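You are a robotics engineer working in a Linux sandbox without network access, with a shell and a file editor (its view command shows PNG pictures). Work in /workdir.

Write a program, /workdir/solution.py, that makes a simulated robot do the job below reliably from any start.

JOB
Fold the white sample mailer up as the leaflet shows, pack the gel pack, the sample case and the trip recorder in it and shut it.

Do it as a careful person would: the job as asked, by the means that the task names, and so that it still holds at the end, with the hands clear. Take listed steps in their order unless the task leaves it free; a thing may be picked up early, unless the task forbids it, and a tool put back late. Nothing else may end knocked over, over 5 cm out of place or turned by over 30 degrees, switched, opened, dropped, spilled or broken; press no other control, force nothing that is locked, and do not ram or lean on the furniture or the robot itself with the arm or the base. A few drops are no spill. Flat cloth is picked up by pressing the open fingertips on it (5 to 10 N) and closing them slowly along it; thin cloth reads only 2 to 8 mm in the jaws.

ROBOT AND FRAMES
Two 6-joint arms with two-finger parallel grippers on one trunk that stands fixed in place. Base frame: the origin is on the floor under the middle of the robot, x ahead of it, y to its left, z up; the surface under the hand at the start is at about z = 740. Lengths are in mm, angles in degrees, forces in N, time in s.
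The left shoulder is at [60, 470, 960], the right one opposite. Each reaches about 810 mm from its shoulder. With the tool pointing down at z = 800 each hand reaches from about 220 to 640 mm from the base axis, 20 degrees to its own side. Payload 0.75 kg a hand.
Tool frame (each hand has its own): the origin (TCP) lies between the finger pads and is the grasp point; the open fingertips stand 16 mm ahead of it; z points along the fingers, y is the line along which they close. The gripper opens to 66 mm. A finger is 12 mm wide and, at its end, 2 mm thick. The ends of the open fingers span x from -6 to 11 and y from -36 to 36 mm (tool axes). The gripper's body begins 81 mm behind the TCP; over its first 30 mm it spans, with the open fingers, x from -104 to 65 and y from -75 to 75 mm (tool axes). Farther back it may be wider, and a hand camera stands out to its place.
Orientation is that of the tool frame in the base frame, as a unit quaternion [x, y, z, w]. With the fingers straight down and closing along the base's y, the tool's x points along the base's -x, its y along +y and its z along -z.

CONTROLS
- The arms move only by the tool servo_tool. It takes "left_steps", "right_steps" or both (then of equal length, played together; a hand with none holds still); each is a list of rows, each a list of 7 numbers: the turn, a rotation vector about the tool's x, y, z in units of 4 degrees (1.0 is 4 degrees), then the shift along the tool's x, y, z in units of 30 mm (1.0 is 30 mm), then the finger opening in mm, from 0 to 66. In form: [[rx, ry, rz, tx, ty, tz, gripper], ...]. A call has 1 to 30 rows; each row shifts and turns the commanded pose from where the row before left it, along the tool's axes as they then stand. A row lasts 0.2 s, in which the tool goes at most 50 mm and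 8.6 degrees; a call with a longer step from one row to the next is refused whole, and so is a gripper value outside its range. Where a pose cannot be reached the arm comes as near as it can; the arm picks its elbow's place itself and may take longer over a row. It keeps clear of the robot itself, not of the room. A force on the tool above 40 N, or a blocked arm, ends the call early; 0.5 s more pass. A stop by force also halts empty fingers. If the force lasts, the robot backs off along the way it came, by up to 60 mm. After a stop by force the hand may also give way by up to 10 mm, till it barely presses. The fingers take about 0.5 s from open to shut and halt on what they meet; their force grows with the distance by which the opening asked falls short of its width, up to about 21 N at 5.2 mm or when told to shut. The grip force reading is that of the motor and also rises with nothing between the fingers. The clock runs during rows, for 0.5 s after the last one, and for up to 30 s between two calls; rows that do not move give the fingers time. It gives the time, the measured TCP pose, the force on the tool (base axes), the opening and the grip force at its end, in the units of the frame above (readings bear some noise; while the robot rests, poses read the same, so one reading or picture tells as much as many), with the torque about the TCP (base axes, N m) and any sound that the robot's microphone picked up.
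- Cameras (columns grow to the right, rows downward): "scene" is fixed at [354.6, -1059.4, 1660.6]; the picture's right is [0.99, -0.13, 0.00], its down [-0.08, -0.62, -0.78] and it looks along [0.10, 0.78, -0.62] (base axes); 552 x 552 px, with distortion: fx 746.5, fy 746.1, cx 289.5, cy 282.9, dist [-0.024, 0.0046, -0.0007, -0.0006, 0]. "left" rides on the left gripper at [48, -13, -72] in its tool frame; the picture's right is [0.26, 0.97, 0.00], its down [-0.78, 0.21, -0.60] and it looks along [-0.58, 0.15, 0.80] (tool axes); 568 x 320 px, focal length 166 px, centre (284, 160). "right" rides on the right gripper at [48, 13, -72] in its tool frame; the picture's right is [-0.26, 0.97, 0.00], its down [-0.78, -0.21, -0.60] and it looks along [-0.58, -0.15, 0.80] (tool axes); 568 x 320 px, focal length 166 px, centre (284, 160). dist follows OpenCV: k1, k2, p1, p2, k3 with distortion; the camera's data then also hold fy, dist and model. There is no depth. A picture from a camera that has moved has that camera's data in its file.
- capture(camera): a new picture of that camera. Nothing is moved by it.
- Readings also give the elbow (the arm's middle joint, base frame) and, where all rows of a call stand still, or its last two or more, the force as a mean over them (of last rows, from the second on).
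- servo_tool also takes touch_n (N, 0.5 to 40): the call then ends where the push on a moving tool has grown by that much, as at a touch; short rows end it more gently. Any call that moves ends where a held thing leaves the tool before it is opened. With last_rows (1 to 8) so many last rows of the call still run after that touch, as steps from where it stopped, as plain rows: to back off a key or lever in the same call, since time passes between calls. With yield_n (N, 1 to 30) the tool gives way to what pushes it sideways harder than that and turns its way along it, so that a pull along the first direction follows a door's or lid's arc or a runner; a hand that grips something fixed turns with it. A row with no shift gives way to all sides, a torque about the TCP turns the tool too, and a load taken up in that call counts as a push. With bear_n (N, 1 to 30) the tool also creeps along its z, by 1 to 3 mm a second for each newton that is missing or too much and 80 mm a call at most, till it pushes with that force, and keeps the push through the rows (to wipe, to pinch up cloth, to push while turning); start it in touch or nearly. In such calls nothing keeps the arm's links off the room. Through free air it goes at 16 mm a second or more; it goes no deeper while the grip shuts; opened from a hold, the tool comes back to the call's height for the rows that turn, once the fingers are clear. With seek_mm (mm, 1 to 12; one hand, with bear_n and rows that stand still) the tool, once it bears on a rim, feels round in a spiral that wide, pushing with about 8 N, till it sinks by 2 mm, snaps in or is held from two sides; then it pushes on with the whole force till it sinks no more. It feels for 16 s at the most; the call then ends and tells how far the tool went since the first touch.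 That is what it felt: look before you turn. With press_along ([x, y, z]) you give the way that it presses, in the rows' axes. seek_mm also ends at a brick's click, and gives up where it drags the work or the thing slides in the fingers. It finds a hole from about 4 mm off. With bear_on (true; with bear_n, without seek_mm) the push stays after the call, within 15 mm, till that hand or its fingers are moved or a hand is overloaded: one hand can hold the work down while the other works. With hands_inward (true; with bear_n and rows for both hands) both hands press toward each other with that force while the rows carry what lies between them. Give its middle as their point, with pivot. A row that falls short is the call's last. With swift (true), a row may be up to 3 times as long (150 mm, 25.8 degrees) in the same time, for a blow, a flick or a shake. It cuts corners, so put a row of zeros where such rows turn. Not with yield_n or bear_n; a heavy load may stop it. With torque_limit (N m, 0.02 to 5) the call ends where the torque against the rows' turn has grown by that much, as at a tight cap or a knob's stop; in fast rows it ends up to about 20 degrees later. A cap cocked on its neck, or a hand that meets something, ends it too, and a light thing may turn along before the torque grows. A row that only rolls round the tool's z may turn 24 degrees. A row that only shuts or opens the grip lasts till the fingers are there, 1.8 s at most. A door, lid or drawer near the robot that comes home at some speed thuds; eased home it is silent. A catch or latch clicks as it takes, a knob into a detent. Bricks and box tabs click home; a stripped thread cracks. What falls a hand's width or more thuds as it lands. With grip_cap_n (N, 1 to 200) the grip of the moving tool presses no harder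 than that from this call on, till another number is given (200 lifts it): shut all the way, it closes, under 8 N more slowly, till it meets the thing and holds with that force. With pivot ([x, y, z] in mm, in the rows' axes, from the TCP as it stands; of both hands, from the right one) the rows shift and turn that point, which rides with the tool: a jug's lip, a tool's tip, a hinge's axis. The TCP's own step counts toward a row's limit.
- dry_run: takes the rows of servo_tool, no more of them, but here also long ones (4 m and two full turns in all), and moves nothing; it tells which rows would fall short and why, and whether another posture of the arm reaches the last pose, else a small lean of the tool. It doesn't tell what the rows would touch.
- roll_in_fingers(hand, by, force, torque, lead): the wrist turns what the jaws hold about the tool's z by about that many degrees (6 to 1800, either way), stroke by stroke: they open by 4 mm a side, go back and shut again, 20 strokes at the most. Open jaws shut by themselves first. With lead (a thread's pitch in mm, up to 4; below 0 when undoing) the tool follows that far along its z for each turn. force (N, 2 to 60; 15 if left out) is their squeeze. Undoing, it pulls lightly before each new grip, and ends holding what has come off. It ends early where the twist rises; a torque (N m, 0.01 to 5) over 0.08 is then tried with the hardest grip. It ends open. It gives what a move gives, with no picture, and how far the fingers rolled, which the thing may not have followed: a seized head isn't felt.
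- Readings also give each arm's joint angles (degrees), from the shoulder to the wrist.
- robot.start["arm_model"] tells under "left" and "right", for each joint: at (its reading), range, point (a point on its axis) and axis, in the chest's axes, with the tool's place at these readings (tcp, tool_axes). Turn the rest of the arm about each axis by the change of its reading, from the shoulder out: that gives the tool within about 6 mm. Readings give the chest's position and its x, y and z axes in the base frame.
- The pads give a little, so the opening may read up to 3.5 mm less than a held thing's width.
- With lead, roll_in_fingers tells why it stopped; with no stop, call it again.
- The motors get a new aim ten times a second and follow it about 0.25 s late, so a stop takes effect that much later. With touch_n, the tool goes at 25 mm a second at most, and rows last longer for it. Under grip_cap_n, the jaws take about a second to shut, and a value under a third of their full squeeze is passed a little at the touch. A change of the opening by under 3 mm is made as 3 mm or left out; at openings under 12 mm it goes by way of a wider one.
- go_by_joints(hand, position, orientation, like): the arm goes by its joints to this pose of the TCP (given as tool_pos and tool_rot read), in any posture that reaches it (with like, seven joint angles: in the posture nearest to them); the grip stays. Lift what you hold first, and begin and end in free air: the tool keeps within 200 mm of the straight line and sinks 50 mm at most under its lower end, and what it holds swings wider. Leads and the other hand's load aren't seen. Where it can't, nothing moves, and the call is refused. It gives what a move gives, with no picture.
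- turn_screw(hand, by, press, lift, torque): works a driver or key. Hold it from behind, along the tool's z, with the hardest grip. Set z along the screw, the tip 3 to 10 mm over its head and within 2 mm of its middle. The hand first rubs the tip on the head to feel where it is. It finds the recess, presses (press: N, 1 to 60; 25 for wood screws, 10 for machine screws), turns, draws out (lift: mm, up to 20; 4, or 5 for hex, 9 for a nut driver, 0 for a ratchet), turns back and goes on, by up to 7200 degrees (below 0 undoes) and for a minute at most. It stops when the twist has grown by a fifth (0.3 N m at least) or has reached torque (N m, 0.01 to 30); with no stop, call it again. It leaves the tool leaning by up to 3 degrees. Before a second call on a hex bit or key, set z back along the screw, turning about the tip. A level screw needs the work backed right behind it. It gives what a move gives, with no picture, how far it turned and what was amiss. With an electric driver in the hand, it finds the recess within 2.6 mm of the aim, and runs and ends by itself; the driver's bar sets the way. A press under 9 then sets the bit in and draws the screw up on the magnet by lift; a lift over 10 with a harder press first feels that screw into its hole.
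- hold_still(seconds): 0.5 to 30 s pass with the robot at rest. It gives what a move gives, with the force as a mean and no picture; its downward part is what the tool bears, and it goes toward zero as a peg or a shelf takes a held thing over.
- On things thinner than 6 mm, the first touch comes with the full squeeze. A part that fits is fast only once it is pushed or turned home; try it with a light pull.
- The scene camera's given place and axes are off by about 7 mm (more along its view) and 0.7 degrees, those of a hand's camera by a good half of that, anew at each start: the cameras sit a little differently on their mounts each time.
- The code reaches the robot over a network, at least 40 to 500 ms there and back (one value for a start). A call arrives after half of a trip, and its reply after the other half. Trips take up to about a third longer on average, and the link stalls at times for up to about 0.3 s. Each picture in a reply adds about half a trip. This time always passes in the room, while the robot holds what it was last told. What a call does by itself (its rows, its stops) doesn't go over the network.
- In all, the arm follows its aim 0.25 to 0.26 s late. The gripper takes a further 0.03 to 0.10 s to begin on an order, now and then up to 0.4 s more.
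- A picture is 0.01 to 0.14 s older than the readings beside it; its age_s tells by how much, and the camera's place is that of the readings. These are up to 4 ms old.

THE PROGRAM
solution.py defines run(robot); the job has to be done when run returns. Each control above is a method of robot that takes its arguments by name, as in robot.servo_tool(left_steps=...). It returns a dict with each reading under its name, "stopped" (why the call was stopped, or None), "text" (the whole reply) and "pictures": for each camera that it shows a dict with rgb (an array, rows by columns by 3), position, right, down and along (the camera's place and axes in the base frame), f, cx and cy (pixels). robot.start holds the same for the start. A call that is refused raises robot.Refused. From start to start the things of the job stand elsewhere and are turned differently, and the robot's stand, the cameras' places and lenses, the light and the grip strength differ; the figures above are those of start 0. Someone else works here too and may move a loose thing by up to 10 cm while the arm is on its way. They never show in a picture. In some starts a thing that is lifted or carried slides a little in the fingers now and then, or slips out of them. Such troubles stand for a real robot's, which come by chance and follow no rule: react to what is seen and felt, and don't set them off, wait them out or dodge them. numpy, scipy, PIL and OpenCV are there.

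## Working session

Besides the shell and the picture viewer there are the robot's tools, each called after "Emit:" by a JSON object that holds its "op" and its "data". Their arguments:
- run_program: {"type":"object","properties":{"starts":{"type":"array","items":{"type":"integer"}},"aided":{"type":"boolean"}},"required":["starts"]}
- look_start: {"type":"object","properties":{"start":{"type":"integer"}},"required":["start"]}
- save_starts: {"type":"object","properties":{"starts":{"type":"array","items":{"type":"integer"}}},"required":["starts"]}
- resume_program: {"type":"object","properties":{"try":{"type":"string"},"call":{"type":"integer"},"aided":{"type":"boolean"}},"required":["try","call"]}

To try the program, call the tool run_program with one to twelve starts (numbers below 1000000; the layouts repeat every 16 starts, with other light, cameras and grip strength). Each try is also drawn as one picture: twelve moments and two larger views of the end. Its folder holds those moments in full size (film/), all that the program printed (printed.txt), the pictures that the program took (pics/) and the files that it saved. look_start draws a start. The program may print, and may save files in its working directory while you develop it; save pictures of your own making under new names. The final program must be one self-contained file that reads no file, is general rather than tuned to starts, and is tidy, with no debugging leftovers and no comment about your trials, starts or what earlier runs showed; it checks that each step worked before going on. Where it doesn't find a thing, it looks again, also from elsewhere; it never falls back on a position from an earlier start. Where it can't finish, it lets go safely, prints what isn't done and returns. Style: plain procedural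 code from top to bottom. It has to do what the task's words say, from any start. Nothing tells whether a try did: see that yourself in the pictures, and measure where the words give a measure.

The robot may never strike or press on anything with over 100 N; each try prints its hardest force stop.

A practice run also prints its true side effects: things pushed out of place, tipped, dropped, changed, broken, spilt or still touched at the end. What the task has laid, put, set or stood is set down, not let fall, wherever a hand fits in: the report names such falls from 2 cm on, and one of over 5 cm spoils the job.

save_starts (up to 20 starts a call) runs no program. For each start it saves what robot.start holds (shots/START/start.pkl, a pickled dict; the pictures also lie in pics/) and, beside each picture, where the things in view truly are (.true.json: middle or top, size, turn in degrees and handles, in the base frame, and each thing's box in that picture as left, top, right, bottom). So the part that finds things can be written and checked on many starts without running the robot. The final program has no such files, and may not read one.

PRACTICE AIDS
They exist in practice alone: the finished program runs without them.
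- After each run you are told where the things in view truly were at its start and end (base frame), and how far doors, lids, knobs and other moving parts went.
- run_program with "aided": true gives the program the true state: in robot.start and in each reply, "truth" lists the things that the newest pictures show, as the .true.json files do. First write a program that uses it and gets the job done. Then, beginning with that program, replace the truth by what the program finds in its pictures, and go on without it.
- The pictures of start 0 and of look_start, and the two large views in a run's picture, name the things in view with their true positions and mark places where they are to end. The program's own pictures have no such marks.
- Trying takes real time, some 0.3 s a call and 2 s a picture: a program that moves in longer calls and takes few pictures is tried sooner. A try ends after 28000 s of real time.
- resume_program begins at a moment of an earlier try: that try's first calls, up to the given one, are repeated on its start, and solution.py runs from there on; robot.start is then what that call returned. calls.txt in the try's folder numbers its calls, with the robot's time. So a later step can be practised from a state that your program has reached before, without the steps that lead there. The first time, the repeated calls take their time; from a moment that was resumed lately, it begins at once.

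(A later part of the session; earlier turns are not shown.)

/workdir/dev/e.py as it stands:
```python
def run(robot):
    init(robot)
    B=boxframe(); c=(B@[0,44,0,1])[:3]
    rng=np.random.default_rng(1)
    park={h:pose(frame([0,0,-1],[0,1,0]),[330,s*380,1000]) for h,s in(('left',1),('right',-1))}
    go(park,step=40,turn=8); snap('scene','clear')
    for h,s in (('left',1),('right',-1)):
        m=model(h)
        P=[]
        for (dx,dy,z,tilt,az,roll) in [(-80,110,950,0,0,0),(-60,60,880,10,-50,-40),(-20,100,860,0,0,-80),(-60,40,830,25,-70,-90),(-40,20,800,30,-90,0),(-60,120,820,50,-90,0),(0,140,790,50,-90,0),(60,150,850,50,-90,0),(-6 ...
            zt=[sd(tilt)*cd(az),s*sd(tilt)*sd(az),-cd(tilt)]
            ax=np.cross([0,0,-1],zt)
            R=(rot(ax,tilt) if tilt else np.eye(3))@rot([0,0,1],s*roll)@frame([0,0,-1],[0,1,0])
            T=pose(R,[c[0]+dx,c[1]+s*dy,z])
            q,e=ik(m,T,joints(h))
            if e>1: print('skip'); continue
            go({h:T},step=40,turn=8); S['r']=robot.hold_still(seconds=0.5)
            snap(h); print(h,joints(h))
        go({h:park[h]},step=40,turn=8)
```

```bash
cd /workdir; cat src/b_vision.py; cat src/z_dev.py; cat src/e.py
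```

```text
# ---------------------------------------------------------------- pictures

def take(camera):
    return view_of(camera, S['robot'].capture(camera=camera)['pictures'][camera])


def view_of(camera, picture):
    """A picture with what is needed to measure in it."""
    view = dict(picture, camera=camera)
    red = picture['rgb'][:, :, 0].astype(np.float32)
    view['light'] = np.log(cv2.GaussianBlur(red, (0, 0), 0.7) + 25)
    dark = (picture['rgb'].mean(2) < 0.25 * np.percentile(picture['rgb'].mean(2), 88)).astype(np.uint8)
    dark = cv2.morphologyEx(dark, cv2.MORPH_OPEN, np.ones((5, 5), np.uint8))
    view['robot'] = cv2.dilate(dark, np.ones((7, 7), np.uint8)).astype(np.float32)
    if camera in HANDS:
        tool = given_pose(picture) @ inverse(S[camera]['mount'])
        view['q'] = backward(camera, tool, read_joints(camera))[0]
    return view


def camera_pose(view, x=None):
    x, camera = S['x'] if x is None else x, view['camera']
    if camera == 'scene':
        return given_pose(view) @ twist(x[AT['scene']])
    return true_pose(camera, view['q'], x) @ S[camera]['mount'] @ twist(x[AT[camera, 'camera']])


def project(view, points):
    """Pixels of points given in the camera's frame."""
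    depth = np.maximum(points[..., 2], 1e-3)
    a, b = points[..., 0] / depth, points[..., 1] / depth
    if 'dist' in view:
        k1, k2, p1, p2, k3 = view['dist']
        r = np.minimum(a * a + b * b, 2)
        a, b = a * k + 2 * p1 * a * b + p2 * (r + 2 * a * a), b * k + p1 * (r + 2 * b * b) + 2 * p2 * a * b
    return np.stack([view['f'] * a + view['cx'], view.get('fy', view['f']) * b + view['cy']], -1)


def sample(image, pixels, outside=None):
    pixels = np.clip(pixels, -9999, 9999).astype(np.float32)
    border = cv2.BORDER_REPLICATE if outside is None else cv2.BORDER_CONSTANT
    return cv2.remap(image, pixels[..., 0], pixels[..., 1], cv2.INTER_LINEAR, borderMode=border,
                     borderValue=outside or 0)


def across(view, points, along, outward):
    """Pixels of edge points, and unit vectors along and outward across the edge there."""
    pixels = project(view, points)
    t = project(view, points + 0.5 * along) - pixels
    t /= np.linalg.norm(t, axis=1, keepdims=True) + 1e-9
    n = t[:, ::-1] * [1, -1]
    n *= np.where(((project(view, points + 0.5 * outward) - pixels) * n).sum(1) < 0, -1, 1)[:, None]
    return pixels, t, n


def steps_across(view, pixels, t, n, offsets):
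    """How much the light falls going outward, at each offset across each edge point."""
    spots = pixels[:, None] + offsets[..., None] * n[:, None]
    fall = 0
    for along in (-1, 0, 1):
        inner, outer = (np.exp(sample(view['light'], spots + along * t[:, None] + s * n[:, None])) for s in (-1, 1))
        fall = fall + (inner - outer) / 3
    return fall / np.exp(sample(view['light'], spots)).max(1, keepdims=True), spots


def best_offsets(score, offsets, reach):
    """The strongest near peak of each row of scores: its offset and its height."""
    peak = np.zeros_like(score, bool)
    peak[:, 1:-1] = (score[:, 1:-1] >= score[:, :-2]) & (score[:, 1:-1] > score[:, 2:])
    merit = np.minimum(score, 0.25) * np.exp(-0.5 * (offsets / (0.8 * reach)) ** 2) + 0.1 * score
    k, i = np.clip(np.argmax(np.where(peak, merit, -1), 1), 1, len(offsets) - 2), np.arange(len(score))
    a, b, c = score[i, k - 1], score[i, k], score[i, k + 1]
    return offsets[k] + 0.25 * np.clip((a - c) / np.minimum(a - 2 * b + c, -1e-6), -1, 1), b * peak[i, k]


def refine(x, keys, misfit, scale, noise):
    """Steps from x toward the estimate that agrees best with the pixel misfits and with what is known."""
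    at = np.concatenate([AT[key] for key in keys])
    r = misfit(x)
    J = np.zeros((len(r), len(x)))
    for i in at:
        J[:, i] = (misfit(x + 0.01 * (np.arange(len(x)) == i)) - r) / 0.01
    known, start = np.linalg.inv(S['P']), x
    for _ in range(4):
        now = r + J @ (x - start)
        weight = 1 / (1 + (now / scale) ** 2) ** 2 / noise ** 2
        P = np.linalg.inv(known + J.T @ (J * weight[:, None]))
        x = x - P @ (J.T @ (weight * now) + known @ (x - S['x']))
    return x, (P + P.T) / 2


# ---------------------------------------------------------------- the fingers in the hand's picture

def finger_edges():
    """Points on the outline of the open fingers' ends, with the way along and the way out."""
    rows = []
    for s in (1, -1):
        rows += [([x, 33 * s, 16], EX, EZ) for x in np.linspace(1, 7, 8)]
        for x, back, out in ((9.1, [0.19, 0.46 * s, -1], EX), (-1.1, [-0.32, 0.08 * s, -1], -EX)):
            rows += [(np.add([x, 33 * s, 16], np.multiply(k, back)), back, out) for k in np.linspace(3, 18, 8)]
    return np.array(rows).transpose(1, 0, 2)


def find_fingers(view):
    """Learns from the open fingers' outline how the camera sits on the hand."""
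    hand, at = view['camera'], AT[view['camera'], 'camera']
    points, along, outward = finger_edges()

    def seen_from(x):
        return inverse(S[hand]['mount'] @ twist(x[at]))

    x = S['x'].copy()
    T = seen_from(x)
    n = across(view, apply(T, points), along @ T[:3, :3].T, outward @ T[:3, :3].T)[2]
    shifts = np.stack(np.meshgrid(np.arange(-14, 15.), np.arange(-14, 15.), np.arange(-24, 25., 2)), -1).reshape(-1, 3)
    pixels = project(view, apply(T, points) - shifts[:, None])
    rise = sample(view['light'], pixels + 1.5 * n) - sample(view['light'], pixels - 1.5 * n)
    x[at[:3]] += shifts[np.argmax(np.minimum(rise, 0.6).sum(1))]
    for reach in (3, 2):
        T = seen_from(x)
        pixels, t, n = across(view, apply(T, points), along @ T[:3, :3].T, outward @ T[:3, :3].T)
        offsets = np.arange(-reach, reach + 0.1, 0.5)
        offset, strength = best_offsets(-steps_across(view, pixels, t, n, offsets[None])[0], offsets, reach)
        found, good = pixels + offset[:, None] * n, strength > 0.15

        def misfit(x):
            return ((project(view, apply(seen_from(x), points)) - found) * n).sum(1)[good]

        x, P = refine(x, [(hand, 'camera')], misfit, 0.4 * reach, 0.8)
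    if np.sum(np.abs(misfit(x)) < 0.8) < 0.7 * len(points):
        return False
    S.update(x=x, P=P)
    return True


# ---------------------------------------------------------------- the mailer in a picture

def inside(points, outline):
    a = np.array(outline, float)
    b = np.roll(a, -1, 0)
    x, y = points[:, :1], points[:, 1:2]
    crossing = (b[:, 0] - a[:, 0]) * (y - a[:, 1]) / (b[:, 1] - a[:, 1] + 1e-12) + a[:, 0]
    return (((a[:, 1] > y) != (b[:, 1] > y)) & (x < crossing)).sum(1) % 2 == 1


def edge_table():
    """Points along the blank's edges: panel, place, way along, way out, and what lies next to it."""
    rows = []
    for index, (name, (parent, _, _, outline)) in enumerate(PANELS.items()):
        for loop in [outline] + ([SLOT, mirrored(SLOT)] if name == 'floor' else []):
            for a, b in zip(np.array(loop, float), np.roll(loop, -1, 0)):
                length = np.linalg.norm(b - a)
                along = (b - a) / length
                out = along[::-1] * [1, -1]
                for s in np.arange(2 + length % 4 / 2, length - 1.9, 4):
                    p = a + s * along
                    near = [[n for n in PANELS if inside((p + d * out)[None], PANELS[n][3])[0]] for d in (1, 3, 5)]
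                    crease = loop is outline and near[0]
                    if not crease or near[0] == [parent]:
                        rows.append([index, *p, CARD / 2, *along, 0, *out, 0, bool(crease), any(near)])
    rows = np.array(rows)
    return {'panel': rows[:, 0].astype(int), 'point': rows[:, 1:4], 'along': rows[:, 4:7], 'out': rows[:, 7:10],
            'crease': rows[:, 10] > 0, 'narrow': rows[:, 11] > 0}


EDGES = edge_table()


def edge_frames(view, x):
    """For each panel, what carries its points on the flat blank into the camera's frame."""
    seen = inverse(camera_pose(view, x)) @ mailer(x)
    return np.array([seen @ T for T in panel_poses(x).values()])


def carried(frames, vectors, shift=1):
    return np.einsum('nij,nj->ni', frames[:, :3, :3], vectors) + shift * frames[:, :3, 3]


def hidden(frames, points, panel):
    """Which points, given in the camera's frame, lie behind another panel."""
    behind = np.zeros(len(points), bool)
    for index, (T, (_, _, _, outline)) in enumerate(zip(frames, PANELS.values())):
        eye, local = inverse(T)[:3, 3], apply(inverse(T), points)
        face = CARD * (eye[2] > CARD / 2)
        share = (face - eye[2]) / (local[:, 2] - eye[2] + 1e-9)
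        hit = eye + share[:, None] * (local - eye)
        behind |= (panel != index) & (share > 0) & (np.abs(local[:, 2] - face) > 0.5) & (share < 1) & inside(hit, outline)
    return behind


def match_edges(view, x, reach):
    """Looks for the mailer's edges within reach pixels of where x puts them."""
    frames = edge_frames(view, x)
    panel, own = EDGES['panel'], frames[EDGES['panel']]
    lying = np.array([T[2, 2] > 0.97 and abs(apply(T, [*PANELS[n][1], 0])[2]) < 4
                      for n, T in panel_poses(x).items()])[panel]
    bent = np.array([False] + [abs(x[AT[n][0]]) > 35 for n in CREASES])[panel]
    facing = np.sign(-(carried(own, EDGES['point']) * own[:, :3, 2]).sum(1))
    local = EDGES['point'] + np.outer(facing, EZ) * CARD / 2
    points, outward = carried(own, local), carried(own, EDGES['out'], 0)
    pixels, t, n = across(view, points, carried(own, EDGES['along'], 0), outward)
    thickness = ((project(view, points - CARD * facing[:, None] * own[:, :3, 2]) - pixels) * n).sum(1)
    offsets = np.arange(-reach - 0.5, reach + 0.6, 0.5)
    fall, spots = steps_across(view, pixels, t, n, offsets[None])
    rim = steps_across(view, pixels, t, n, offsets + np.maximum(thickness, 0)[:, None])[0]
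    score = np.where(lying[:, None], fall, (np.abs(fall) + np.abs(rim)) * 0.7)
    score[sample(view['robot'], spots, 1) > 0.3] = 0
    offset, strength = best_offsets(score, offsets, reach)
    slant = np.abs((points * own[:, :3, 2]).sum(1)) / np.linalg.norm(points, axis=1)
    shown = ((points[:, 2] > 25) & (sample(view['robot'], pixels[None], 1)[0] < 0.3) & (slant > 0.1)
             & (bent | ~EDGES['crease']) & ~hidden(frames, points, panel) & ~(EDGES['narrow'] & (reach > 5)))
    good = shown & (strength > 0.04)
    found = pixels + offset[:, None] * n

    def misfit(x):
        at = project(view, carried(edge_frames(view, x)[panel[good]], local[good]))
        return ((at - found[good]) * n[good]).sum(1) * np.where(lying[good], 1, 0.5)

    return misfit, shown, good, pixels


def track(view, x=None, reaches=(8, 5, 3, 2, 2)):
    """Fits the estimate to the mailer's edges. Returns it with the share of the edges that fit, and their number."""
    x, camera = S['x'].copy() if x is None else x, view['camera']
    keys = ['mailer'] + [n for n in CREASES if S['P'][AT[n][0], AT[n][0]] > 0.05]
    keys += ['scene'] if camera == 'scene' else [(camera, part) for part in ('joints', 'stand', 'camera', 'rest')]
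    for reach in reaches:
        misfit, shown, good, pixels = match_edges(view, x, reach)
        if good.sum() < 20:
            return x, S['P'], 0, 0
        x, P = refine(x, keys, misfit, 0.25 * reach, 0.5 * reach)
    fits = np.sum(np.abs(misfit(x)) < 0.8)
    view['dbg'] = (shown, good, pixels, misfit(x))
    return x, P, fits / shown.sum(), fits


def table_map(view, image, middle, half, step, height=0, outside=None):
    """An image of the view redrawn as seen from above: x grows along the rows' index, y along the columns'."""
    ticks = np.arange(-half, half + 0.1, step)
    grid = np.stack(np.meshgrid(middle[0] + ticks, middle[1] + ticks, [TABLE + height], indexing='ij'), -1)[:, :, 0]
    points = apply(inverse(camera_pose(view)), grid)
    pixels = np.where(points[..., 2:] > 20, project(view, points), -9999)
    return sample(image, pixels, outside), grid


def search(view, middle, far, yaws):
    """Slides the mailer's outline over the table's picture. Returns the best places, best first."""
    step, size = 3, 88
    light, grid = table_map(view, view['light'], middle, (far // step + size) * step, step)
    valid = table_map(view, 1 - view['robot'], middle, (far // step + size) * step, step, outside=0)[0] > 0.9
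    eye, poses, found = camera_pose(view)[:3, 3] - [*middle[:2], TABLE], panel_poses(S['x']), []
    ways = np.arange(0, 360, 45)
    rises = []
    for way in ways:
        dx, dy = np.round(2.5 * level(way)[:2]).astype(int)
        inner, outer = (np.roll(np.where(valid, light, np.nan), (s * dx, s * dy), (0, 1)) for s in (1, -1))
        rises.append(np.nan_to_num(np.clip(inner - outer, -0.15, 0.15) - 0.03))
    rises = cv2.GaussianBlur(np.dstack(rises).astype(np.float32), (0, 0), 0.8)
    span = len(light) - 2 * size
    for yaw in yaws:
        shape = np.zeros((2 * size + 1, 2 * size + 1), np.uint8)
        for name, T in poses.items():
            corners = apply(T, [(*p, CARD) for p in PANELS[name][3]]) @ turn(EZ, yaw).T
            corners = eye + (corners - eye) * eye[2] / np.maximum(eye[2] - corners[:, 2:], 20)
            cv2.fillPoly(shape, [np.round(corners[:, 1::-1] / step + size).astype(np.int32)], 1)
        shape = cv2.morphologyEx(shape, cv2.MORPH_CLOSE, np.ones((3, 3), np.uint8))
        slope = np.gradient(cv2.GaussianBlur(shape.astype(np.float32), (0, 0), 2))
        rim = max(cv2.findContours(shape, cv2.RETR_EXTERNAL, cv2.CHAIN_APPROX_NONE)[0], key=len)[::2, 0]
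        score = sum(rises[i:i + span, j:j + span, round(heading([-slope[0][i, j], -slope[1][i, j]]) / 45) % 8]
                    for j, i in rim) / len(rim)
        i, j = np.unravel_index(np.argmax(score), score.shape)
        found.append((score[i, j], *grid[i + size, j + size, :2], yaw))
    best = []
    for _, *place in sorted(found, reverse=True):
        if all(abs(wrap(place[2] - other[2])) > 15 for other in best):
            best.append(place)
    return best[:3]


def locate(view, far=0, swing=0):
    """Finds the mailer in a view, within far mm and swing degrees of the estimate, and learns from it."""
    if view['camera'] in HANDS:
        believe((view['camera'], 'rest'), 0, SPREAD[AT[view['camera'], 'rest']])
    results, place = [], S['x'][AT['mailer']]
    for start in search(view, place, far, place[2] + np.arange(-swing, swing + 1, 3)) if far else [place]:
        x = S['x'].copy()
        x[AT['mailer']] = start
        results.append(track(view, x, (4, 3, 2, 2) if view['camera'] == 'scene' else (12, 8, 5, 3, 2, 2)))
    x, P, share, fits = max(results, key=lambda result: result[2])
    view['res'] = [(round(r[2], 2), int(r[3])) for r in results]
    if share < 0.5 or fits < 50:
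        return False
    S.update(x=x, P=P)
    return True

# ---- dev only
import pickle, time, glob, os
np.set_printoptions(precision=1,suppress=True,linewidth=200)
LOG=[]; LAST={}; REC=[]
class Spy:
    def __init__(s,robot,n=0): s.r=robot; s.n=n; s.start=robot.start; s.Refused=robot.Refused; s.tag=''
    def __getattr__(s,k):
        f=getattr(s.r,k)
        def g(**kw):
            s.n+=1; r=f(**kw)
            if r.get('stopped'): print(s.n,'STOP',r['stopped'])
            if r.get('heard'): print(s.n,'HEARD',repr(r['heard']))
            if k in('servo_tool','hold_still'): REC.append(dict(n=s.n,cmd={h:S[h]['command'].copy() for h in HANDS},r={a:b for a,b in r.items() if a not in('pictures','text')}))
            if k=='capture':
                c=kw['camera']
                LOG.append(dict(cam=c,tag=s.tag,pic=r['pictures'][c],truth=r.get('truth'),r={a:b for a,b in S['reply'].items() if a not in('pictures','truth')},n=s.n,S=state()))
                s.tag=''
            return r
        return g
def state():
    import copy
    return copy.deepcopy({k:v for k,v in S.items() if k not in('robot','reply')})
def savelog(): pickle.dump(LOG,open('log.pkl','wb')); pickle.dump((REC,state()),open('rec.pkl','wb'))
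def snap(c,tag=''):
    S['robot'].tag=tag; return S['robot'].capture(camera=c)['pictures'][c]
def mark(name):
    pickle.dump((S['robot'].n,state()),open('mark_%s.pkl'%name,'wb')); print('MARK',name,S['robot'].n)
def restore(robot,path):
    n,st=pickle.load(open(path,'rb')); S.update(st); S.update(robot=Spy(robot,n),reply=robot.start)
SHORT={'left side':'sL','right side':'sR','left front ear':'feL','right front ear':'feR','left back ear':'beL','right back ear':'beR','front wall':'front','wall top':'top','inner wall':'inner','back wall':'back','lid':'lid','left lid wing':'wL','right lid wing':'wR','lid flap':'flap'}
def tangles(truth=None):
    truth=truth or S['reply'].get('truth') or []
    return {SHORT[t['name'][20:]]:t['now'] for t in truth if 'now' in t and abs(t['now'])>0.5}
def tbox(truth=None):
    for t in truth or S['reply'].get('truth') or []:
        if t['name']=='white sample mailer': return t['centre'],t['yaw'],t['tilt']
def trueB(truth=None):
    truth=truth or S['reply']['truth']
    T={t['name'][20:]:t for t in truth if t['name'].startswith('white')}
    m=T['']; a=np.radians(m['yaw']); B=pose(turn(EZ,m['yaw']),[*m['centre'][:2],740])
    piv={'back wall':(0,56.6),'front wall':(0,-56.6),'left side':(-91.5,0),'right side':(91.5,0)}
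    if abs(T.get('lid',{'now':9})['now'])+abs(T.get('back wall',{'now':9})['now'])<3: piv['lid flap']=(0,202.7); piv['lid']=(0,99.7);piv['left lid wing']=(-87,151.4);piv['right lid wing']=(87,151.4)
    A=[piv[k] for k in piv if k in T]; Bq=[T[k]['pivot'][:2] for k in piv if k in T]
    if len(A)>1:
        A=np.array(A,float);Bq=np.array(Bq,float); a0=A-A.mean(0); b0=Bq-Bq.mean(0)
        num=(a0[:,0]*b0[:,1]-a0[:,1]*b0[:,0]).sum()+8000*np.sin(a); den=(a0*b0).sum()+8000*np.cos(a); a=np.arctan2(num,den)
        B[:3,:3]=turn(EZ,np.degrees(a)); B[:2,3]=Bq.mean(0)-B[:2,:2]@A.mean(0)
    return B
def sh(h,on=(0,0,16),tag='',B=None):
    B=mailer() if B is None else B; r=S['reply']; I=inverse(B)
    on=np.array(on,float); f=lambda v:' '.join('%.1f'%a for a in v); t=tbox(); A=tangles()
    ch={k:v for k,v in A.items() if abs(v-LAST.get(k,0))>0.55}; LAST.update(ch)
    print(S['robot'].n,tag,h[0],'w',f(apply(I@aim(h),on)),'| at',f(apply(I,where(h,on))),'| F',' '.join('%d'%a for a in I[:3,:3]@np.array(r[h+'_wrist_force'])),'g%.1f'%r[h+'_grip_force'],'|',t and '%d %d %d t%d'%(*t[0][:2],t[1],t[2]),' '.join('%s=%.1f'%kv for kv in ch.items()))
def cheat():
    B=trueB(); believe('mailer',[*B[:2,3],heading(B[:3,0])],[1,1,0.5])
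def things(tag=''):
    I=inverse(trueB()) if not MOCK else np.eye(4)
    print(tag,[(t['name'][:4],apply(I,t['centre']).round(1).tolist(),round(t['yaw']),t['tilt']) for t in S['reply'].get('truth') or [] if t['name'] in THINGS])
def run(robot):
    try: main(robot)
    except Exception as e:
        import traceback; print('EXC',repr(e),[(f.name,f.lineno) for f in traceback.extract_tb(e.__traceback__)][1:])
    finally: savelog()
MOCK=False
LONG={v:k.replace('lid wing','wing').replace('lid flap','flap') for k,v in SHORT.items()}
def angs(**kw):
    for k,v in {**({} if MOCK else tangles()),**(kw if MOCK else {})}.items(): believe(LONG[k],v,2)
def main(robot):
    restore(robot,'/workdir/runs/054_start3/mark_packed.pkl')
    hand,other='left','right'; Cf=crease_frame('front wall',0)[0]; Cb=crease_frame('back wall',0)[0]; Y=mailer()[:3,1]
    claw_front_wall(other)
    G=62; s=53
    T=rolling(hand,Cb,on_lid(43,0,s),42,G); up=TIP-np.sign(T[:3,1]@Cb[:3,0])*G/2*EY
    travel({hand:shifted(T,65*Y+30*EZ)},{hand:G}); follow(hand,line(aim(hand),shifted(T,65*Y))+line(shifted(T,65*Y),T,10)); sh(hand,up,'behind')
    believe('back wall',90,2); believe('lid',60,2)
    K=[[43,0,s,42,G],[88,10,s,42,G],[90,30,s,42,G],[90,52,s,45,G]]
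    for a,b,f in zip(K,K[1:],((1,2.5),(2.5,4),(4,4))):
        braced(hand,push_lid(hand,[a,b],f),0); sh(hand,up,'lid%d,%d'%tuple(b[:2]))
    T=where(other); way=[shifted(T,z*EZ-d*Y) for z,d in ((0,0),(0,0),(3,2),(5,12),(8,25),(12,40))]
    drive({hand:[(S[hand]['q'],-5*EZ,G)],other:plan_for(other,way,np.outer([-8,0,0,0,0,0],EZ))}); sh(hand,up,'alone')
    def lid(a,b,lean): return [rolling(hand,Cb,on_lid(90,l,s),e,G) for l,e in zip(np.linspace(a,b,5),np.linspace(*lean,5))]
    def shoe(u,z): return rolling(other,Cf,(u,z),60,12)
    tip=TIP-np.sign(shoe(0,0)[:3,1]@Cf[:3,0])*6*EY
    drive({hand:plan_for(hand,lid(52,66,(45,54)),-5*EZ),other:plan_for(other,line(aim(other),shoe(30,49),10))}); sh(hand,up,'down'); sh(other,tip,'ready'); mark('ready')
    for us,f in (((24,18,12),1),((8,4),3),((0,-3),4)):
        against(other,plan_for(other,[shoe(u,49) for u in us],f*Y),5); sh(other,tip,'shoe'); sh(hand,up,'   ')
    against(other,plan_for(other,[shoe(-3,45.5)]*2,4*Y-2*EZ),5); sh(other,tip,'landed')
    against(other,plan_for(other,[shoe(u,45) for u in (-6,-9,-10,-10)],9*Y-2*EZ),5); sh(other,tip,'home'); sh(hand,up,'   '); mark('shoed')
    for a,b in ((66,71),(71,77)):
        drive({hand:plan_for(hand,lid(a,b,(54,54)),-9*Y-7*EZ),other:[(S[other]['q'],9*Y-2*EZ,12)]},rest=0); sh(hand,up,'press'); sh(other,tip,'   ')
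    T=where(other); way=[shifted(T,z*EZ-d*Y) for z,d in ((0,0),(2,2),(4,10),(6,25),(12,40))]
    drive({hand:[(S[hand]['q'],-6*EZ,G)],other:plan_for(other,way)}); sh(hand,up,'captured'); mark('captured')
    follow(hand,lid(77,91,(54,60)),-8*EZ); sh(hand,up,'shut'); wait(5)
    let_up(hand); sh(hand,up,'off'); park(hand); park(other); wait(20); sh(hand,up,'end'); snap('scene')
```

Emit:
{"op": "resume_program", "data": {"try": "054_start3", "call": 278, "aided": true}}

```text
start 3: the program ran to its end; ended at 804 s after 24 calls; force stops 0; side effects: none; picture: runs/056_start3/film.png
truly, at the start (base frame, mm): white sample mailer middle [391.0, -35.0, 741.0], turned -17.0 degrees; gel pack middle [458.0, 293.0, 751.0], turned -65.0 degrees; white sample mailer inside top [391.0, -33.0, 743.0], turned -17.0 degrees; sample case middle [498.0, -301.0, 752.0], turned 46.0 degrees; trip recorder middle [362.0, -284.0, 749.0], turned -139.0 degrees; white sample mailer left back ear middle [305.0, 72.0, 741.0], turned to 0.0 degrees (shut 90.0, open 0.0); white sample mailer inner wall middle [354.0, -157.0, 741.0], turned to 0.0 degrees (shut 90.0, open 0.0); white sample mailer left lid wing middle [337.0, 142.0, 741.0], turned to 0.0 degrees (shut 90.0, open 0.0); white sample mailer wall top middle [361.0, -134.0, 741.0], turned to -0.0 degrees (shut 90.0, open 0.0); white sample mailer back wall middle [413.0, 40.0, 741.0], turned to -0.0 degrees (shut 90.0, open 0.0); white sample mailer front wall middle [368.0, -110.0, 741.0], turned to -0.0 degrees (shut 90.0, open 0.0); white sample mailer lid middle [434.0, 110.0, 741.0], turned to -0.0 degrees (shut 90.0, open 0.0); white sample mailer left side middle [282.0, -2.0, 741.0],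 turned to 0.0 degrees (shut 90.0, open 0.0); white sample mailer right front ear middle [476.0, -144.0, 741.0], turned to -0.0 degrees (shut 90.0, open 0.0); white sample mailer lid flap middle [454.0, 176.0, 741.0], turned to 0.0 degrees (shut 90.0, open 0.0); white sample mailer left front ear middle [259.0, -79.0, 741.0], turned to -0.0 degrees (shut 90.0, open 0.0)
truly, at the end (base frame, mm): gel pack middle [373.0, -52.0, 754.0], turned -179.0 degrees; white sample mailer wall top middle [429.0, -112.0, 785.0], turned to 89.1 degrees (shut 90.0, open 0.0); white sample mailer front wall middle [429.0, -115.0, 763.0], turned to 89.3 degrees (shut 90.0, open 0.0); white sample mailer inner wall middle [429.0, -108.0, 763.0], turned to 90.0 degrees (shut 90.0, open 0.0); white sample mailer left side middle [337.0, -59.0, 763.0], turned to 89.8 degrees (shut 90.0, open 0.0); white sample mailer left lid wing middle [341.0, -54.0, 767.0], turned to 91.5 degrees (shut 90.0, open 0.0); white sample mailer lid middle [428.0, -51.0, 783.0], turned to 94.4 degrees (shut 90.0, open 0.0); white sample mailer right side middle [520.0, -57.0, 763.0], turned to 89.8 degrees (shut 90.0, open 0.0); white sample mailer back wall middle [427.0, 0.0, 763.0], turned to 87.2 degrees (shut 90.0, open 0.0)
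truly, parts that move: white sample mailer left back ear turns from 90 (shut) to 0 (open) degrees: 0 at the start, 0 to 0 on the way, 0 at the end; white sample mailer inner wall turns from 90 (shut) to 0 (open) degrees: 0 at the start, 0 to 90 on the way, 90 at the end; white sample mailer left lid wing turns from 90 (shut) to 0 (open) degrees: 0 at the start, 0 to 91.5 on the way, 91.5 at the end; white sample mailer wall top turns from 90 (shut) to 0 (open) degrees: -0 at the start, -0 to 90 on the way, 89.1 at the end; white sample mailer back wall turns from 90 (shut) to 0 (open) degrees: -0 at the start, -0 to 90.8 on the way, 87.2 at the end; white sample mailer front wall turns from 90 (shut) to 0 (open) degrees: -0 at the start, -0 to 90.6 on the way, 89.3 at the end; white sample mailer lid turns from 90 (shut) to 0 (open) degrees: -0 at the start, -0 to 94.4 on the way, 94.4 at the end; white sample mailer left side turns from 90 (shut) to 0 (open) degrees: 0 at the start, 0 to 89.8 on the way, 89.8 at the end
8.4 | F 2 1 16 g8.1 | 428 -51 1 t0 top=89.9 front=89.3 inner=89.1 sR=89.1 sL=89.3 beR=86.0 back=46.2 lid=5.0 wR=91.5 flap=57.1
282 behind l w -0.0 129.2 64.4 | at -0.5 130.5 62.8 | F -1 1 0 g0.1 | 428 -51 1 t0 
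283 lid88,10 l w 0.0 53.9 96.6 | at -2.9 53.3 93.3 | F -7 8 3 g0.1 | 428 -51 1 t0 lid=8.6 back=89.0 beR=89.5
284 lid90,30 l w -0.0 32.9 90.9 | at 2.3 35.8 85.7 | F -8 10 5 g0.1 | 428 -52 1 t0 front=90.0 lid=27.3 back=90.6 beR=90.1
285 lid90,52 l w -0.0 17.1 78.4 | at 2.6 20.6 73.2 | F -6 9 6 g0.9 | 428 -52 1 t0 lid=51.7
286 alone l w -0.0 17.1 78.4 | at 1.1 22.4 68.9 | F -3 3 1 g1.5 | 428 -52 1 t0 lid=55.2 front=89.3
287 down l w -0.0 10.0 67.8 | at 1.3 16.4 58.7 | F -1 2 2 g0.0 | 428 -52 1 t0 lid=71.3
287 ready r w -0.0 -87.5 50.0 | at -1.4 -87.2 46.7 | F 0 0 -1 g0.0 | 428 -52 1 t0 
MARK ready 287
288 shoe r w -0.0 -69.5 50.0 | at -1.4 -70.6 48.1 | F -9 -5 2 g0.0 | 428 -53 1 t0 flap=63.8 lid=70.1
288     l w -0.0 10.0 67.8 | at 1.4 15.2 59.4 | F 3 0 2 g0.1 | 428 -53 1 t0 
289 shoe r w -0.0 -61.5 50.0 | at -0.6 -61.2 48.3 | F -7 -8 1 g0.1 | 429 -56 1 t0 flap=87.4 lid=65.6
289     l w -0.0 10.0 67.8 | at 1.8 13.7 62.5 | F 0 3 2 g0.1 | 429 -56 1 t0 
290 shoe r w -0.0 -54.5 50.0 | at -0.9 -53.9 48.3 | F -10 -10 1 g0.2 | 429 -58 1 t0 flap=103.3 lid=64.0
290     l w -0.0 10.0 67.8 | at 1.9 12.4 63.3 | F -3 6 3 g0.0 | 429 -58 1 t0 
291 landed r w -0.0 -54.5 46.5 | at -2.0 -53.0 44.9 | F 2 -1 5 g0.0 | 428 -57 1 t0 flap=103.9 lid=65.9
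292 home r w -0.0 -47.5 46.0 | at -3.1 -45.1 43.5 | F -6 -11 6 g1.1 | 426 -51 1 t0 top=89.2 flap=106.6 front=90.6 inner=89.8 lid=68.0
292     l w -0.0 10.0 67.8 | at -2.7 7.8 65.2 | F 4 2 0 g0.8 | 426 -51 1 t0 
MARK shoed 292
293 press l w -0.0 8.1 63.5 | at -1.7 6.6 63.8 | F -5 15 15 g2.5 | 427 -51 1 t0 flap=104.1 lid=69.2
293     r w -0.0 -47.5 46.0 | at -2.6 -46.7 42.7 | F 0 -8 0 g1.3 | 427 -51 1 t0 
294 press l w -0.0 6.3 58.3 | at -0.9 5.6 57.8 | F -6 13 12 g3.5 | 428 -52 1 t0 flap=105.3 lid=75.6
294     r w -0.0 -47.5 46.0 | at -1.7 -47.8 42.8 | F -1 -8 0 g1.5 | 428 -52 1 t0 
295 captured l w -0.0 6.3 58.3 | at -4.2 9.9 46.6 | F -3 0 1 g0.5 | 425 -56 0 t0 back=87.0 lid=92.4 front=89.3 flap=87.0 beR=89.3
MARK captured 295
296 shut l w -0.0 4.4 45.6 | at -1.5 5.2 42.7 | F 0 0 10 g1.3 | 428 -58 1 t0 back=90.8 beR=94.3 sR=89.8
298 off l w -1.2 4.9 122.7 | at -2.1 7.5 112.3 | F 4 -4 -1 g0.2 | 428 -58 1 t0 flap=85.1 lid=94.4 back=87.2 beR=89.3
301 end l w -59.4 333.9 179.9 | at -60.2 334.1 181.3 | F 0 0 0 g0.2 | 428 -58 1 t0
```

View /workdir/runs/056_start3/film.png

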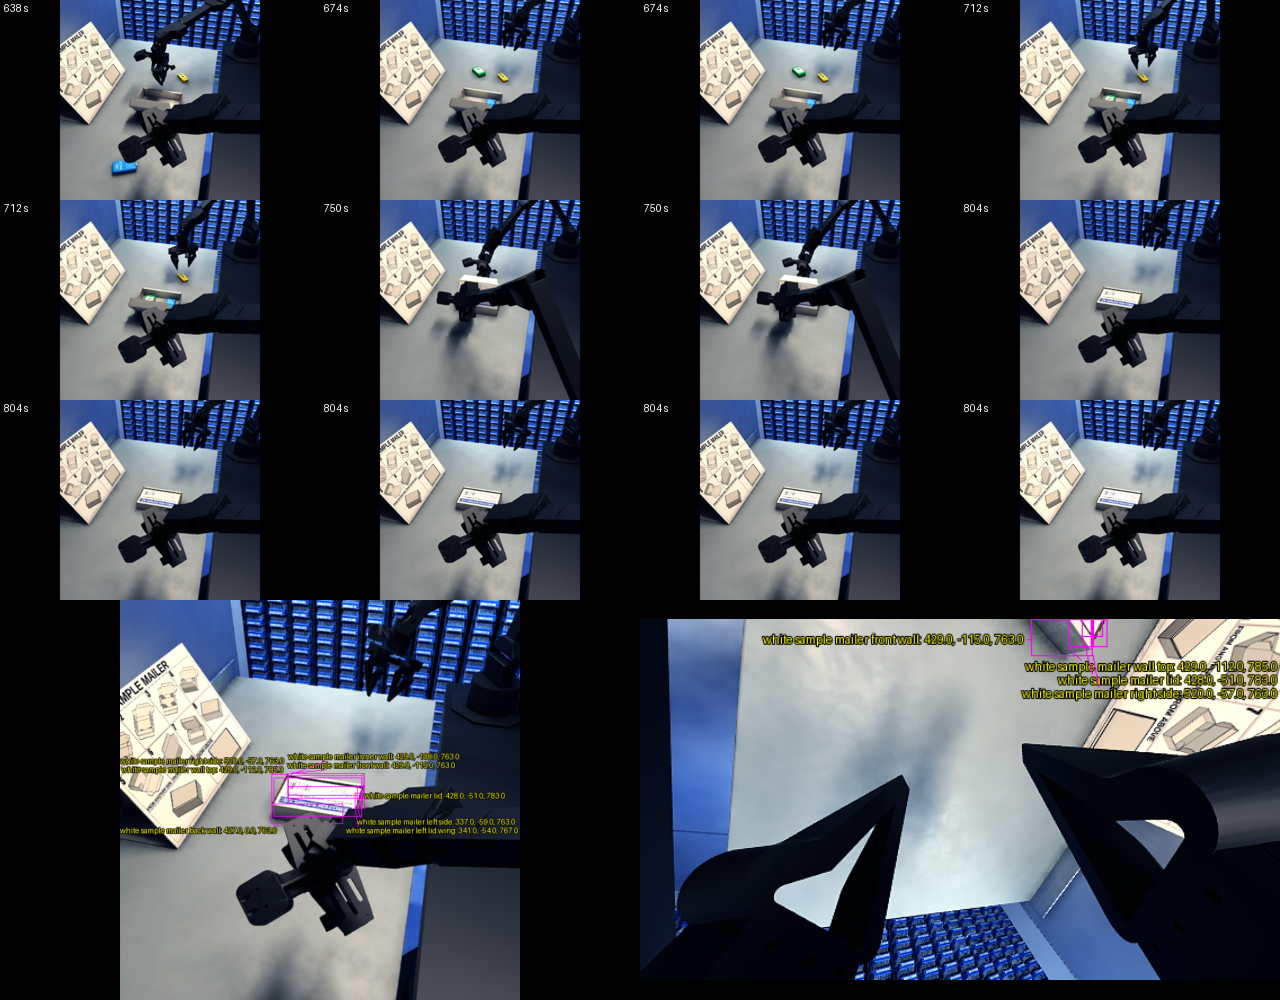

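```bash
cd /workdir; cat runs/056_start3/printed.txt | head -20; ls runs/056_start3 runs/056_start3/film runs/056_start3/pics | tail -40; grep -i -n "heard\|click" runs/056_start3/printed.txt
```

```text
280 claw r w -0.0 -56.0 40.7 | at -0.9 -56.5 38.4 | F 2 1 16 g8.1 | 428 -51 1 t0 top=89.9 front=89.3 inner=89.1 sR=89.1 sL=89.3 beR=86.0 back=46.2 lid=5.0 wR=91.5 flap=57.1
282 behind l w -0.0 129.2 64.4 | at -0.5 130.5 62.8 | F -1 1 0 g0.1 | 428 -51 1 t0 
283 lid88,10 l w 0.0 53.9 96.6 | at -2.9 53.3 93.3 | F -7 8 3 g0.1 | 428 -51 1 t0 lid=8.6 back=89.0 beR=89.5
284 lid90,30 l w -0.0 32.9 90.9 | at 2.3 35.8 85.7 | F -8 10 5 g0.1 | 428 -52 1 t0 front=90.0 lid=27.3 back=90.6 beR=90.1
285 lid90,52 l w -0.0 17.1 78.4 | at 2.6 20.6 73.2 | F -6 9 6 g0.9 | 428 -52 1 t0 lid=51.7
286 alone l w -0.0 17.1 78.4 | at 1.1 22.4 68.9 | F -3 3 1 g1.5 | 428 -52 1 t0 lid=55.2 front=89.3
287 down l w -0.0 10.0 67.8 | at 1.3 16.4 58.7 | F -1 2 2 g0.0 | 428 -52 1 t0 lid=71.3
287 ready r w -0.0 -87.5 50.0 | at -1.4 -87.2 46.7 | F 0 0 -1 g0.0 | 428 -52 1 t0 
MARK ready 287
288 shoe r w -0.0 -69.5 50.0 | at -1.4 -70.6 48.1 | F -9 -5 2 g0.0 | 428 -53 1 t0 flap=63.8 lid=70.1
288     l w -0.0 10.0 67.8 | at 1.4 15.2 59.4 | F 3 0 2 g0.1 | 428 -53 1 t0 
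289 shoe r w -0.0 -61.5 50.0 | at -0.6 -61.2 48.3 | F -7 -8 1 g0.1 | 429 -56 1 t0 flap=87.4 lid=65.6
289     l w -0.0 10.0 67.8 | at 1.8 13.7 62.5 | F 0 3 2 g0.1 | 429 -56 1 t0 
290 shoe r w -0.0 -54.5 50.0 | at -0.9 -53.9 48.3 | F -10 -10 1 g0.2 | 429 -58 1 t0 flap=103.3 lid=64.0
290     l w -0.0 10.0 67.8 | at 1.9 12.4 63.3 | F -3 6 3 g0.0 | 429 -58 1 t0 
291 landed r w -0.0 -54.5 46.5 | at -2.0 -53.0 44.9 | F 2 -1 5 g0.0 | 428 -57 1 t0 flap=103.9 lid=65.9
292 home r w -0.0 -47.5 46.0 | at -3.1 -45.1 43.5 | F -6 -11 6 g1.1 | 426 -51 1 t0 top=89.2 flap=106.6 front=90.6 inner=89.8 lid=68.0
292     l w -0.0 10.0 67.8 | at -2.7 7.8 65.2 | F 4 2 0 g0.8 | 426 -51 1 t0 
MARK shoed 292
293 press l w -0.0 8.1 63.5 | at -1.7 6.6 63.8 | F -5 15 15 g2.5 | 427 -51 1 t0 flap=104.1 lid=69.2
runs/056_start3:
calls.txt
film
film.png
log.pkl
mark_captured.pkl
mark_ready.pkl
mark_shoed.pkl
pics
printed.txt
rec.pkl
solution.py

runs/056_start3/film:
00_638s.png
01_674s.png
02_674s.png
03_712s.png
04_712s.png
05_750s.png
06_750s.png
07_804s.png
08_804s.png
09_804s.png
10_804s.png
11_804s.png

runs/056_start3/pics:
366_scene.json
366_scene.png
```

```bash
cd /workdir; cp src/e.py dev/e056.py
for r in 014 037 038 040 043 046 047 052 054; do echo "== $r"; awk '/^def main/{p=1} p' runs/${r}_start3/solution.py; done
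```

```text
== 014
def main(robot):
    begin(Spy(robot))
    calibrate(); mark('cal')
    print(S['x'][AT['mailer']],tbox())
    lay_blank(pose(turn(EZ,-90),[380,0,TABLE])); mark('A1')
    for hand,panel in (('left','left side'),('right','right side')):
        o=OTHER[hand]
        C,w=crease_frame(panel,0)
        travel({hand:folding(hand,C,w+30,80)},{hand:66})
        press_down({o:pressing(o,apply(mailer(),[20*SIDE[hand],0,3]))},20); unsettle(2,1)
        print(look(hand),S['x'][AT['mailer']],tbox(),S[hand]['q'],S[o]['q'])
        C,w=crease_frame(panel,0)
        lift_edge(hand,C,w,43); snap(hand,'lifted')
        fold_over(hand,C,27,15,165 if hand=='left' else 180); snap('scene','over')
        if hand=='right':
            for f in (5,10):
                follow(hand,[aim(hand)],-f*EZ); sh(hand,lower_tip(aim(hand)),'press',C)
        T=where(hand)
        follow(hand,[folding(hand,C,40*cos(a)+8,40*sin(a)+8) for a in (160,140,120,100)]+[folding(hand,C,25,60),folding(hand,C,50,90)],gap=66)
        sh(hand,TIP,'done',C); believe(panel,88,10); print(look(hand),angle_of(panel))
        let_up(o,by=110); mark(panel[0])
== 037
def main(robot):
    restore(robot,'/workdir/runs/014_start3/mark_A1.pkl')
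    cheat()
    hold('right',35,0)
    fold_panel('left','left side',0,161,400); angs(sL=86)
    let_up('right'); park('right'); cheat()
    hold('left',-35,0)
    fold_panel('right','right side',0,161,400); angs(sR=86); cheat()
    mark('sides')
== 038
def main(robot):
    restore(robot,'/workdir/runs/037_start3/mark_sides.pkl')
    for e in ('left front ear','left back ear','right front ear','right back ear'): believe(e,-28,2)
    let_up('left')
    for hand,ear,y in (('right','right front ear',130),('right','right back ear',-80),('left','left front ear',130),('left','left back ear',-80)):
        park(hand); cheat()
        hold(OTHER[hand],72*SIDE[hand],y)
        fold_ear(hand,ear,165); let_up(OTHER[hand])
    park(*HANDS); cheat(); mark('ears')
    for e in ('left front ear','left back ear','right front ear','right back ear'): believe(e,85,2)
    angs(); carry_by_side('right','right side',pose(turn(EZ,-90),[360,0,TABLE])); cheat()
    hold('right',30,155)
    fold_panel('left','left wing',160,168); angs(wL=90)
    let_up('right'); park('right'); cheat()
    hold('left',-25,155)
    fold_panel('right','right wing',160,168); angs(wR=90)
    let_up('left'); park('right'); cheat(); mark('wings')
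    carry_by_side('left','left side',pose(np.eye(3),[420,-45,TABLE])); print(S['x'][AT['mailer']],tbox())
    park('left'); cheat(); mark('B')
    hold('right',-10,125)
    fold_panel('left','flap',10,170); angs(flap=90)
    let_up('right'); park(*HANDS); cheat(); mark('flap')
== 040
def main(robot):
    restore(robot,'/workdir/runs/038_start3/mark_flap.pkl')
    roll_front('right')
    park(*HANDS); cheat(); mark('rolled')
    snap('scene')
== 043
def main(robot):
    restore(robot,'/workdir/runs/040_start3/mark_curled.pkl')
    hold('left',0,120)
    tuck_inner_wall('right',crease_frame('front wall', 0)[0])
    let_up('left'); park(*HANDS); cheat(); mark('rolled')
    snap('scene')
== 046
def main(robot):
    restore(robot,'/workdir/runs/043_start3/mark_down.pkl')
    hand='right'; C=crease_frame('front wall', 0)[0]
    def say(t): sh(hand, TIP, t + ' %.1f' % S['reply'][hand + '_finger_gap'])
    follow(hand,[rolling(hand,C,(-24,z),98,25) for z in (20,18,16)],-8*EZ,25); say('press')
    z=19
    follow(hand,[rolling(hand,C,(-24,z),98,25)]*2,0*EZ,25); say('up')
    follow(hand, [rolling(hand, C, (1 - gap, z), 98, gap) for gap in (22, 19, 16, 12, 12)], gap=[20, 15, 8, 0, 0]); say('pinch')
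    for lean in (94,90):
        follow(hand, line(aim(hand), rolling(hand, C, (-9, z), lean, 10), 5, 2)); say('rock%d' % lean)
    mark('pinched')
    for lean in (95,100):
        follow(hand, line(aim(hand), rolling(hand, C, (-9, z), lean, 10), 5, 2),-8*EZ); say('rock%d' % lean)
    for g in (9,12,15,20,30):
        follow(hand, [aim(hand)] * 3, -EZ*max(0,(20-g)*0.7), gap=g); say('open')
    follow(hand, [shifted(aim(hand), z * EZ) for z in (10, 30, 50, 70)]); say('off')
    let_up('left'); park(*HANDS); cheat(); mark('rolled')
    snap('scene')
== 047
def main(robot):
    restore(robot,'/workdir/runs/046_start3/mark_rolled.pkl')
    hand='right'; C=crease_frame('front wall', 0)[0]
    def say(t): sh(hand, TIP, t + ' %.1f' % S['reply'][hand + '_finger_gap'])
    T=rolling(hand,C,(-8,45),90,0)
    press_down({hand:T},10); say('p10')
    for f in (18,26,33):
        follow(hand,[T]*2,-f*EZ); say('p%d'%f)
    print(S['reply']['text'])
    let_up(hand); say('off')
    park(*HANDS); cheat(); mark('rolled')
    travel({'left':pointing('left',apply(mailer(),[30,-45,5]),60,45,-25,0)},{'left':66}); snap('left')
== 052
def main(robot):
    restore(robot,'/workdir/runs/047_start3/mark_rolled.pkl'); believe('left wing',92,2); believe('flap',91,2)
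    pinch_front_wall('right'); hand='left'; C=crease_frame('flap',10)[0]
    sp=lambda a:(27*level(a)+3*level(a+90))[:2]
    travel({hand:poking(hand,C,(-12,70),60)},{hand:0}); move(hand,poking(hand,C,(-12,27),70))
    for e in (30,20,10):
        work(hand,[poking(hand,C,sp(a),85) for a in np.linspace(100,e,10)],rest=10); sh(hand,TIP,'unbend')
        work(hand,[poking(hand,C,sp(a),85) for a in np.linspace(e,100,6)]); sh(hand,TIP,'rest')
        if tangles()['flap']<60 or MOCK: break
    let_up('left'); cheat()
    lift_lid('left')
    get_behind_lid(hand,7,0,97,48)
    braced(hand,push_lid(hand,[[7,0,97,48,0],[50,6,90,45,0],[90,10,90,45,0]],(0,2.5))); wait(6); sh(hand,TIP,'up')
    braced(hand,push_lid(hand,[[90,10,90,45,0],[45,0,92,45,0]],(0,0))); move(hand,shifted(aim(hand),50*mailer()[:3,1])); sh(hand,TIP,'off')
    park('left'); let_go('right'); park('right'); cheat(); mark('open')
    if not MOCK and tangles()['back']<40: return
    shut()
def shut():
    hand,other='left','right'; Cf=crease_frame('front wall',0)[0]; Y=mailer()[:3,1]
    travel({other:poking(other,Cf,(25,70),40)},{other:0}); move(other,poking(other,Cf,(12,34),40)); move(other,poking(other,Cf,(2.5,34),40),step=4); sh(other,TIP,'brace')
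    get_behind_lid(hand,45,0,54,25)
    for a,b,f in (([45,0,54,25,0],[70,12,54,35,10],(0,2.5)),([70,12,54,35,10],[90,30,54,45,35],(2.5,3.5)),([90,30,54,45,35],[90,64,54,55,59],(3.5,5))):
        against(hand,push_lid(hand,[a,b],f),0); sh(hand,TIP,'lid')
    P=lambda f,d:{hand:[(S[hand]['q'],-f*Y-d*EZ,S[hand]['gap'])]*3,other:[(S[other]['q'],f*Y,0)]*3}
    low=TIP-np.sign(aim(hand)[2,1])*59/2*EY
    drive(P(10,4)); sh(hand,low,'clamp'); sh(other,TIP,'clamp')
    drive(P(0,4)); sh(hand,low,'eased'); mark('straddle')
    follow(other,line(aim(other),poking(other,Cf,(30,40),40))+[poking(other,Cf,p,40) for p in ((32,60),(25,75),on_flap(64,35,23))]); sh(other,TIP,'ready')
    def go(keys,down):
        rows=between(keys,4)
        F=[np.clip((f-52)/38,0,1.15)*260/23*(-sin(90+l+f)*Y+cos(90+l+f)*EZ*0.3)-down*EZ for l,f in rows]
        against(other,plan_for(other,[poking(other,Cf,on_flap(l,f,23),40) for l,f in rows],F),3); sh(other,TIP,'flap %d %d'%tuple(rows[-1])); sh(hand,low,'   ')
    go([[64,35],[64,60]],0); go([[64,60],[64,78]],0); go([[64,78],[65,92]],0); go([[65,92],[69,98]],1); go([[69,98],[70,105]],3); mark('over')
    go([[70,105],[76,103]],4)
== 054
def main(robot):
    restore(robot,'/workdir/runs/052_start3/mark_open.pkl')
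    [believe(k,v,2) for k,v in {'back wall':47,'lid':5,'flap':57,'front wall':90,'wall top':90,'inner wall':90,'left wing':92,'right wing':92}.items()]
    S['things']={n:pose(turn(EZ,a+90),[x,y,TABLE]) for n,(x,y,a) in zip(THINGS,((458,293,-65),(498,-301,46),(362,-284,-139)))}
    pack('left','gel pack'); park('left'); things()
    pack('right','sample case'); things()
    pack('right','trip recorder'); park('right'); things(); cheat(); mark('packed')
    shut()
def shut():
    hand,other='left','right'; Cf=crease_frame('front wall',0)[0]; Y=mailer()[:3,1]
    claw_front_wall(other)
    get_behind_lid(hand,43,0,82,45)
    K=[[43,0,82,45,0],[75,8,80,45,0],[90,20,78,45,0],[90,45,76,45,0],[90,63,76,45,0]]
    for a,b in zip(K,K[1:]):
        braced(hand,push_lid(hand,[a,b],(2,2)),0); sh(hand,TIP,'lid%d,%d'%tuple(b[:2]))
    drive({hand:[(S[hand]['q'],-3*EZ,0)],other:[(S[other]['q'],f*EZ,14) for f in (-8,-3,0)]}); sh(other,TIP,'eased'); mark('lowered')
    T=where(other); follow(other,[shifted(T,z*EZ-d*Y) for z,d in ((3,2),(5,12),(8,25),(20,32),(40,30))],gap=14); sh(other,TIP,'away'); sh(hand,TIP,'   ')
```

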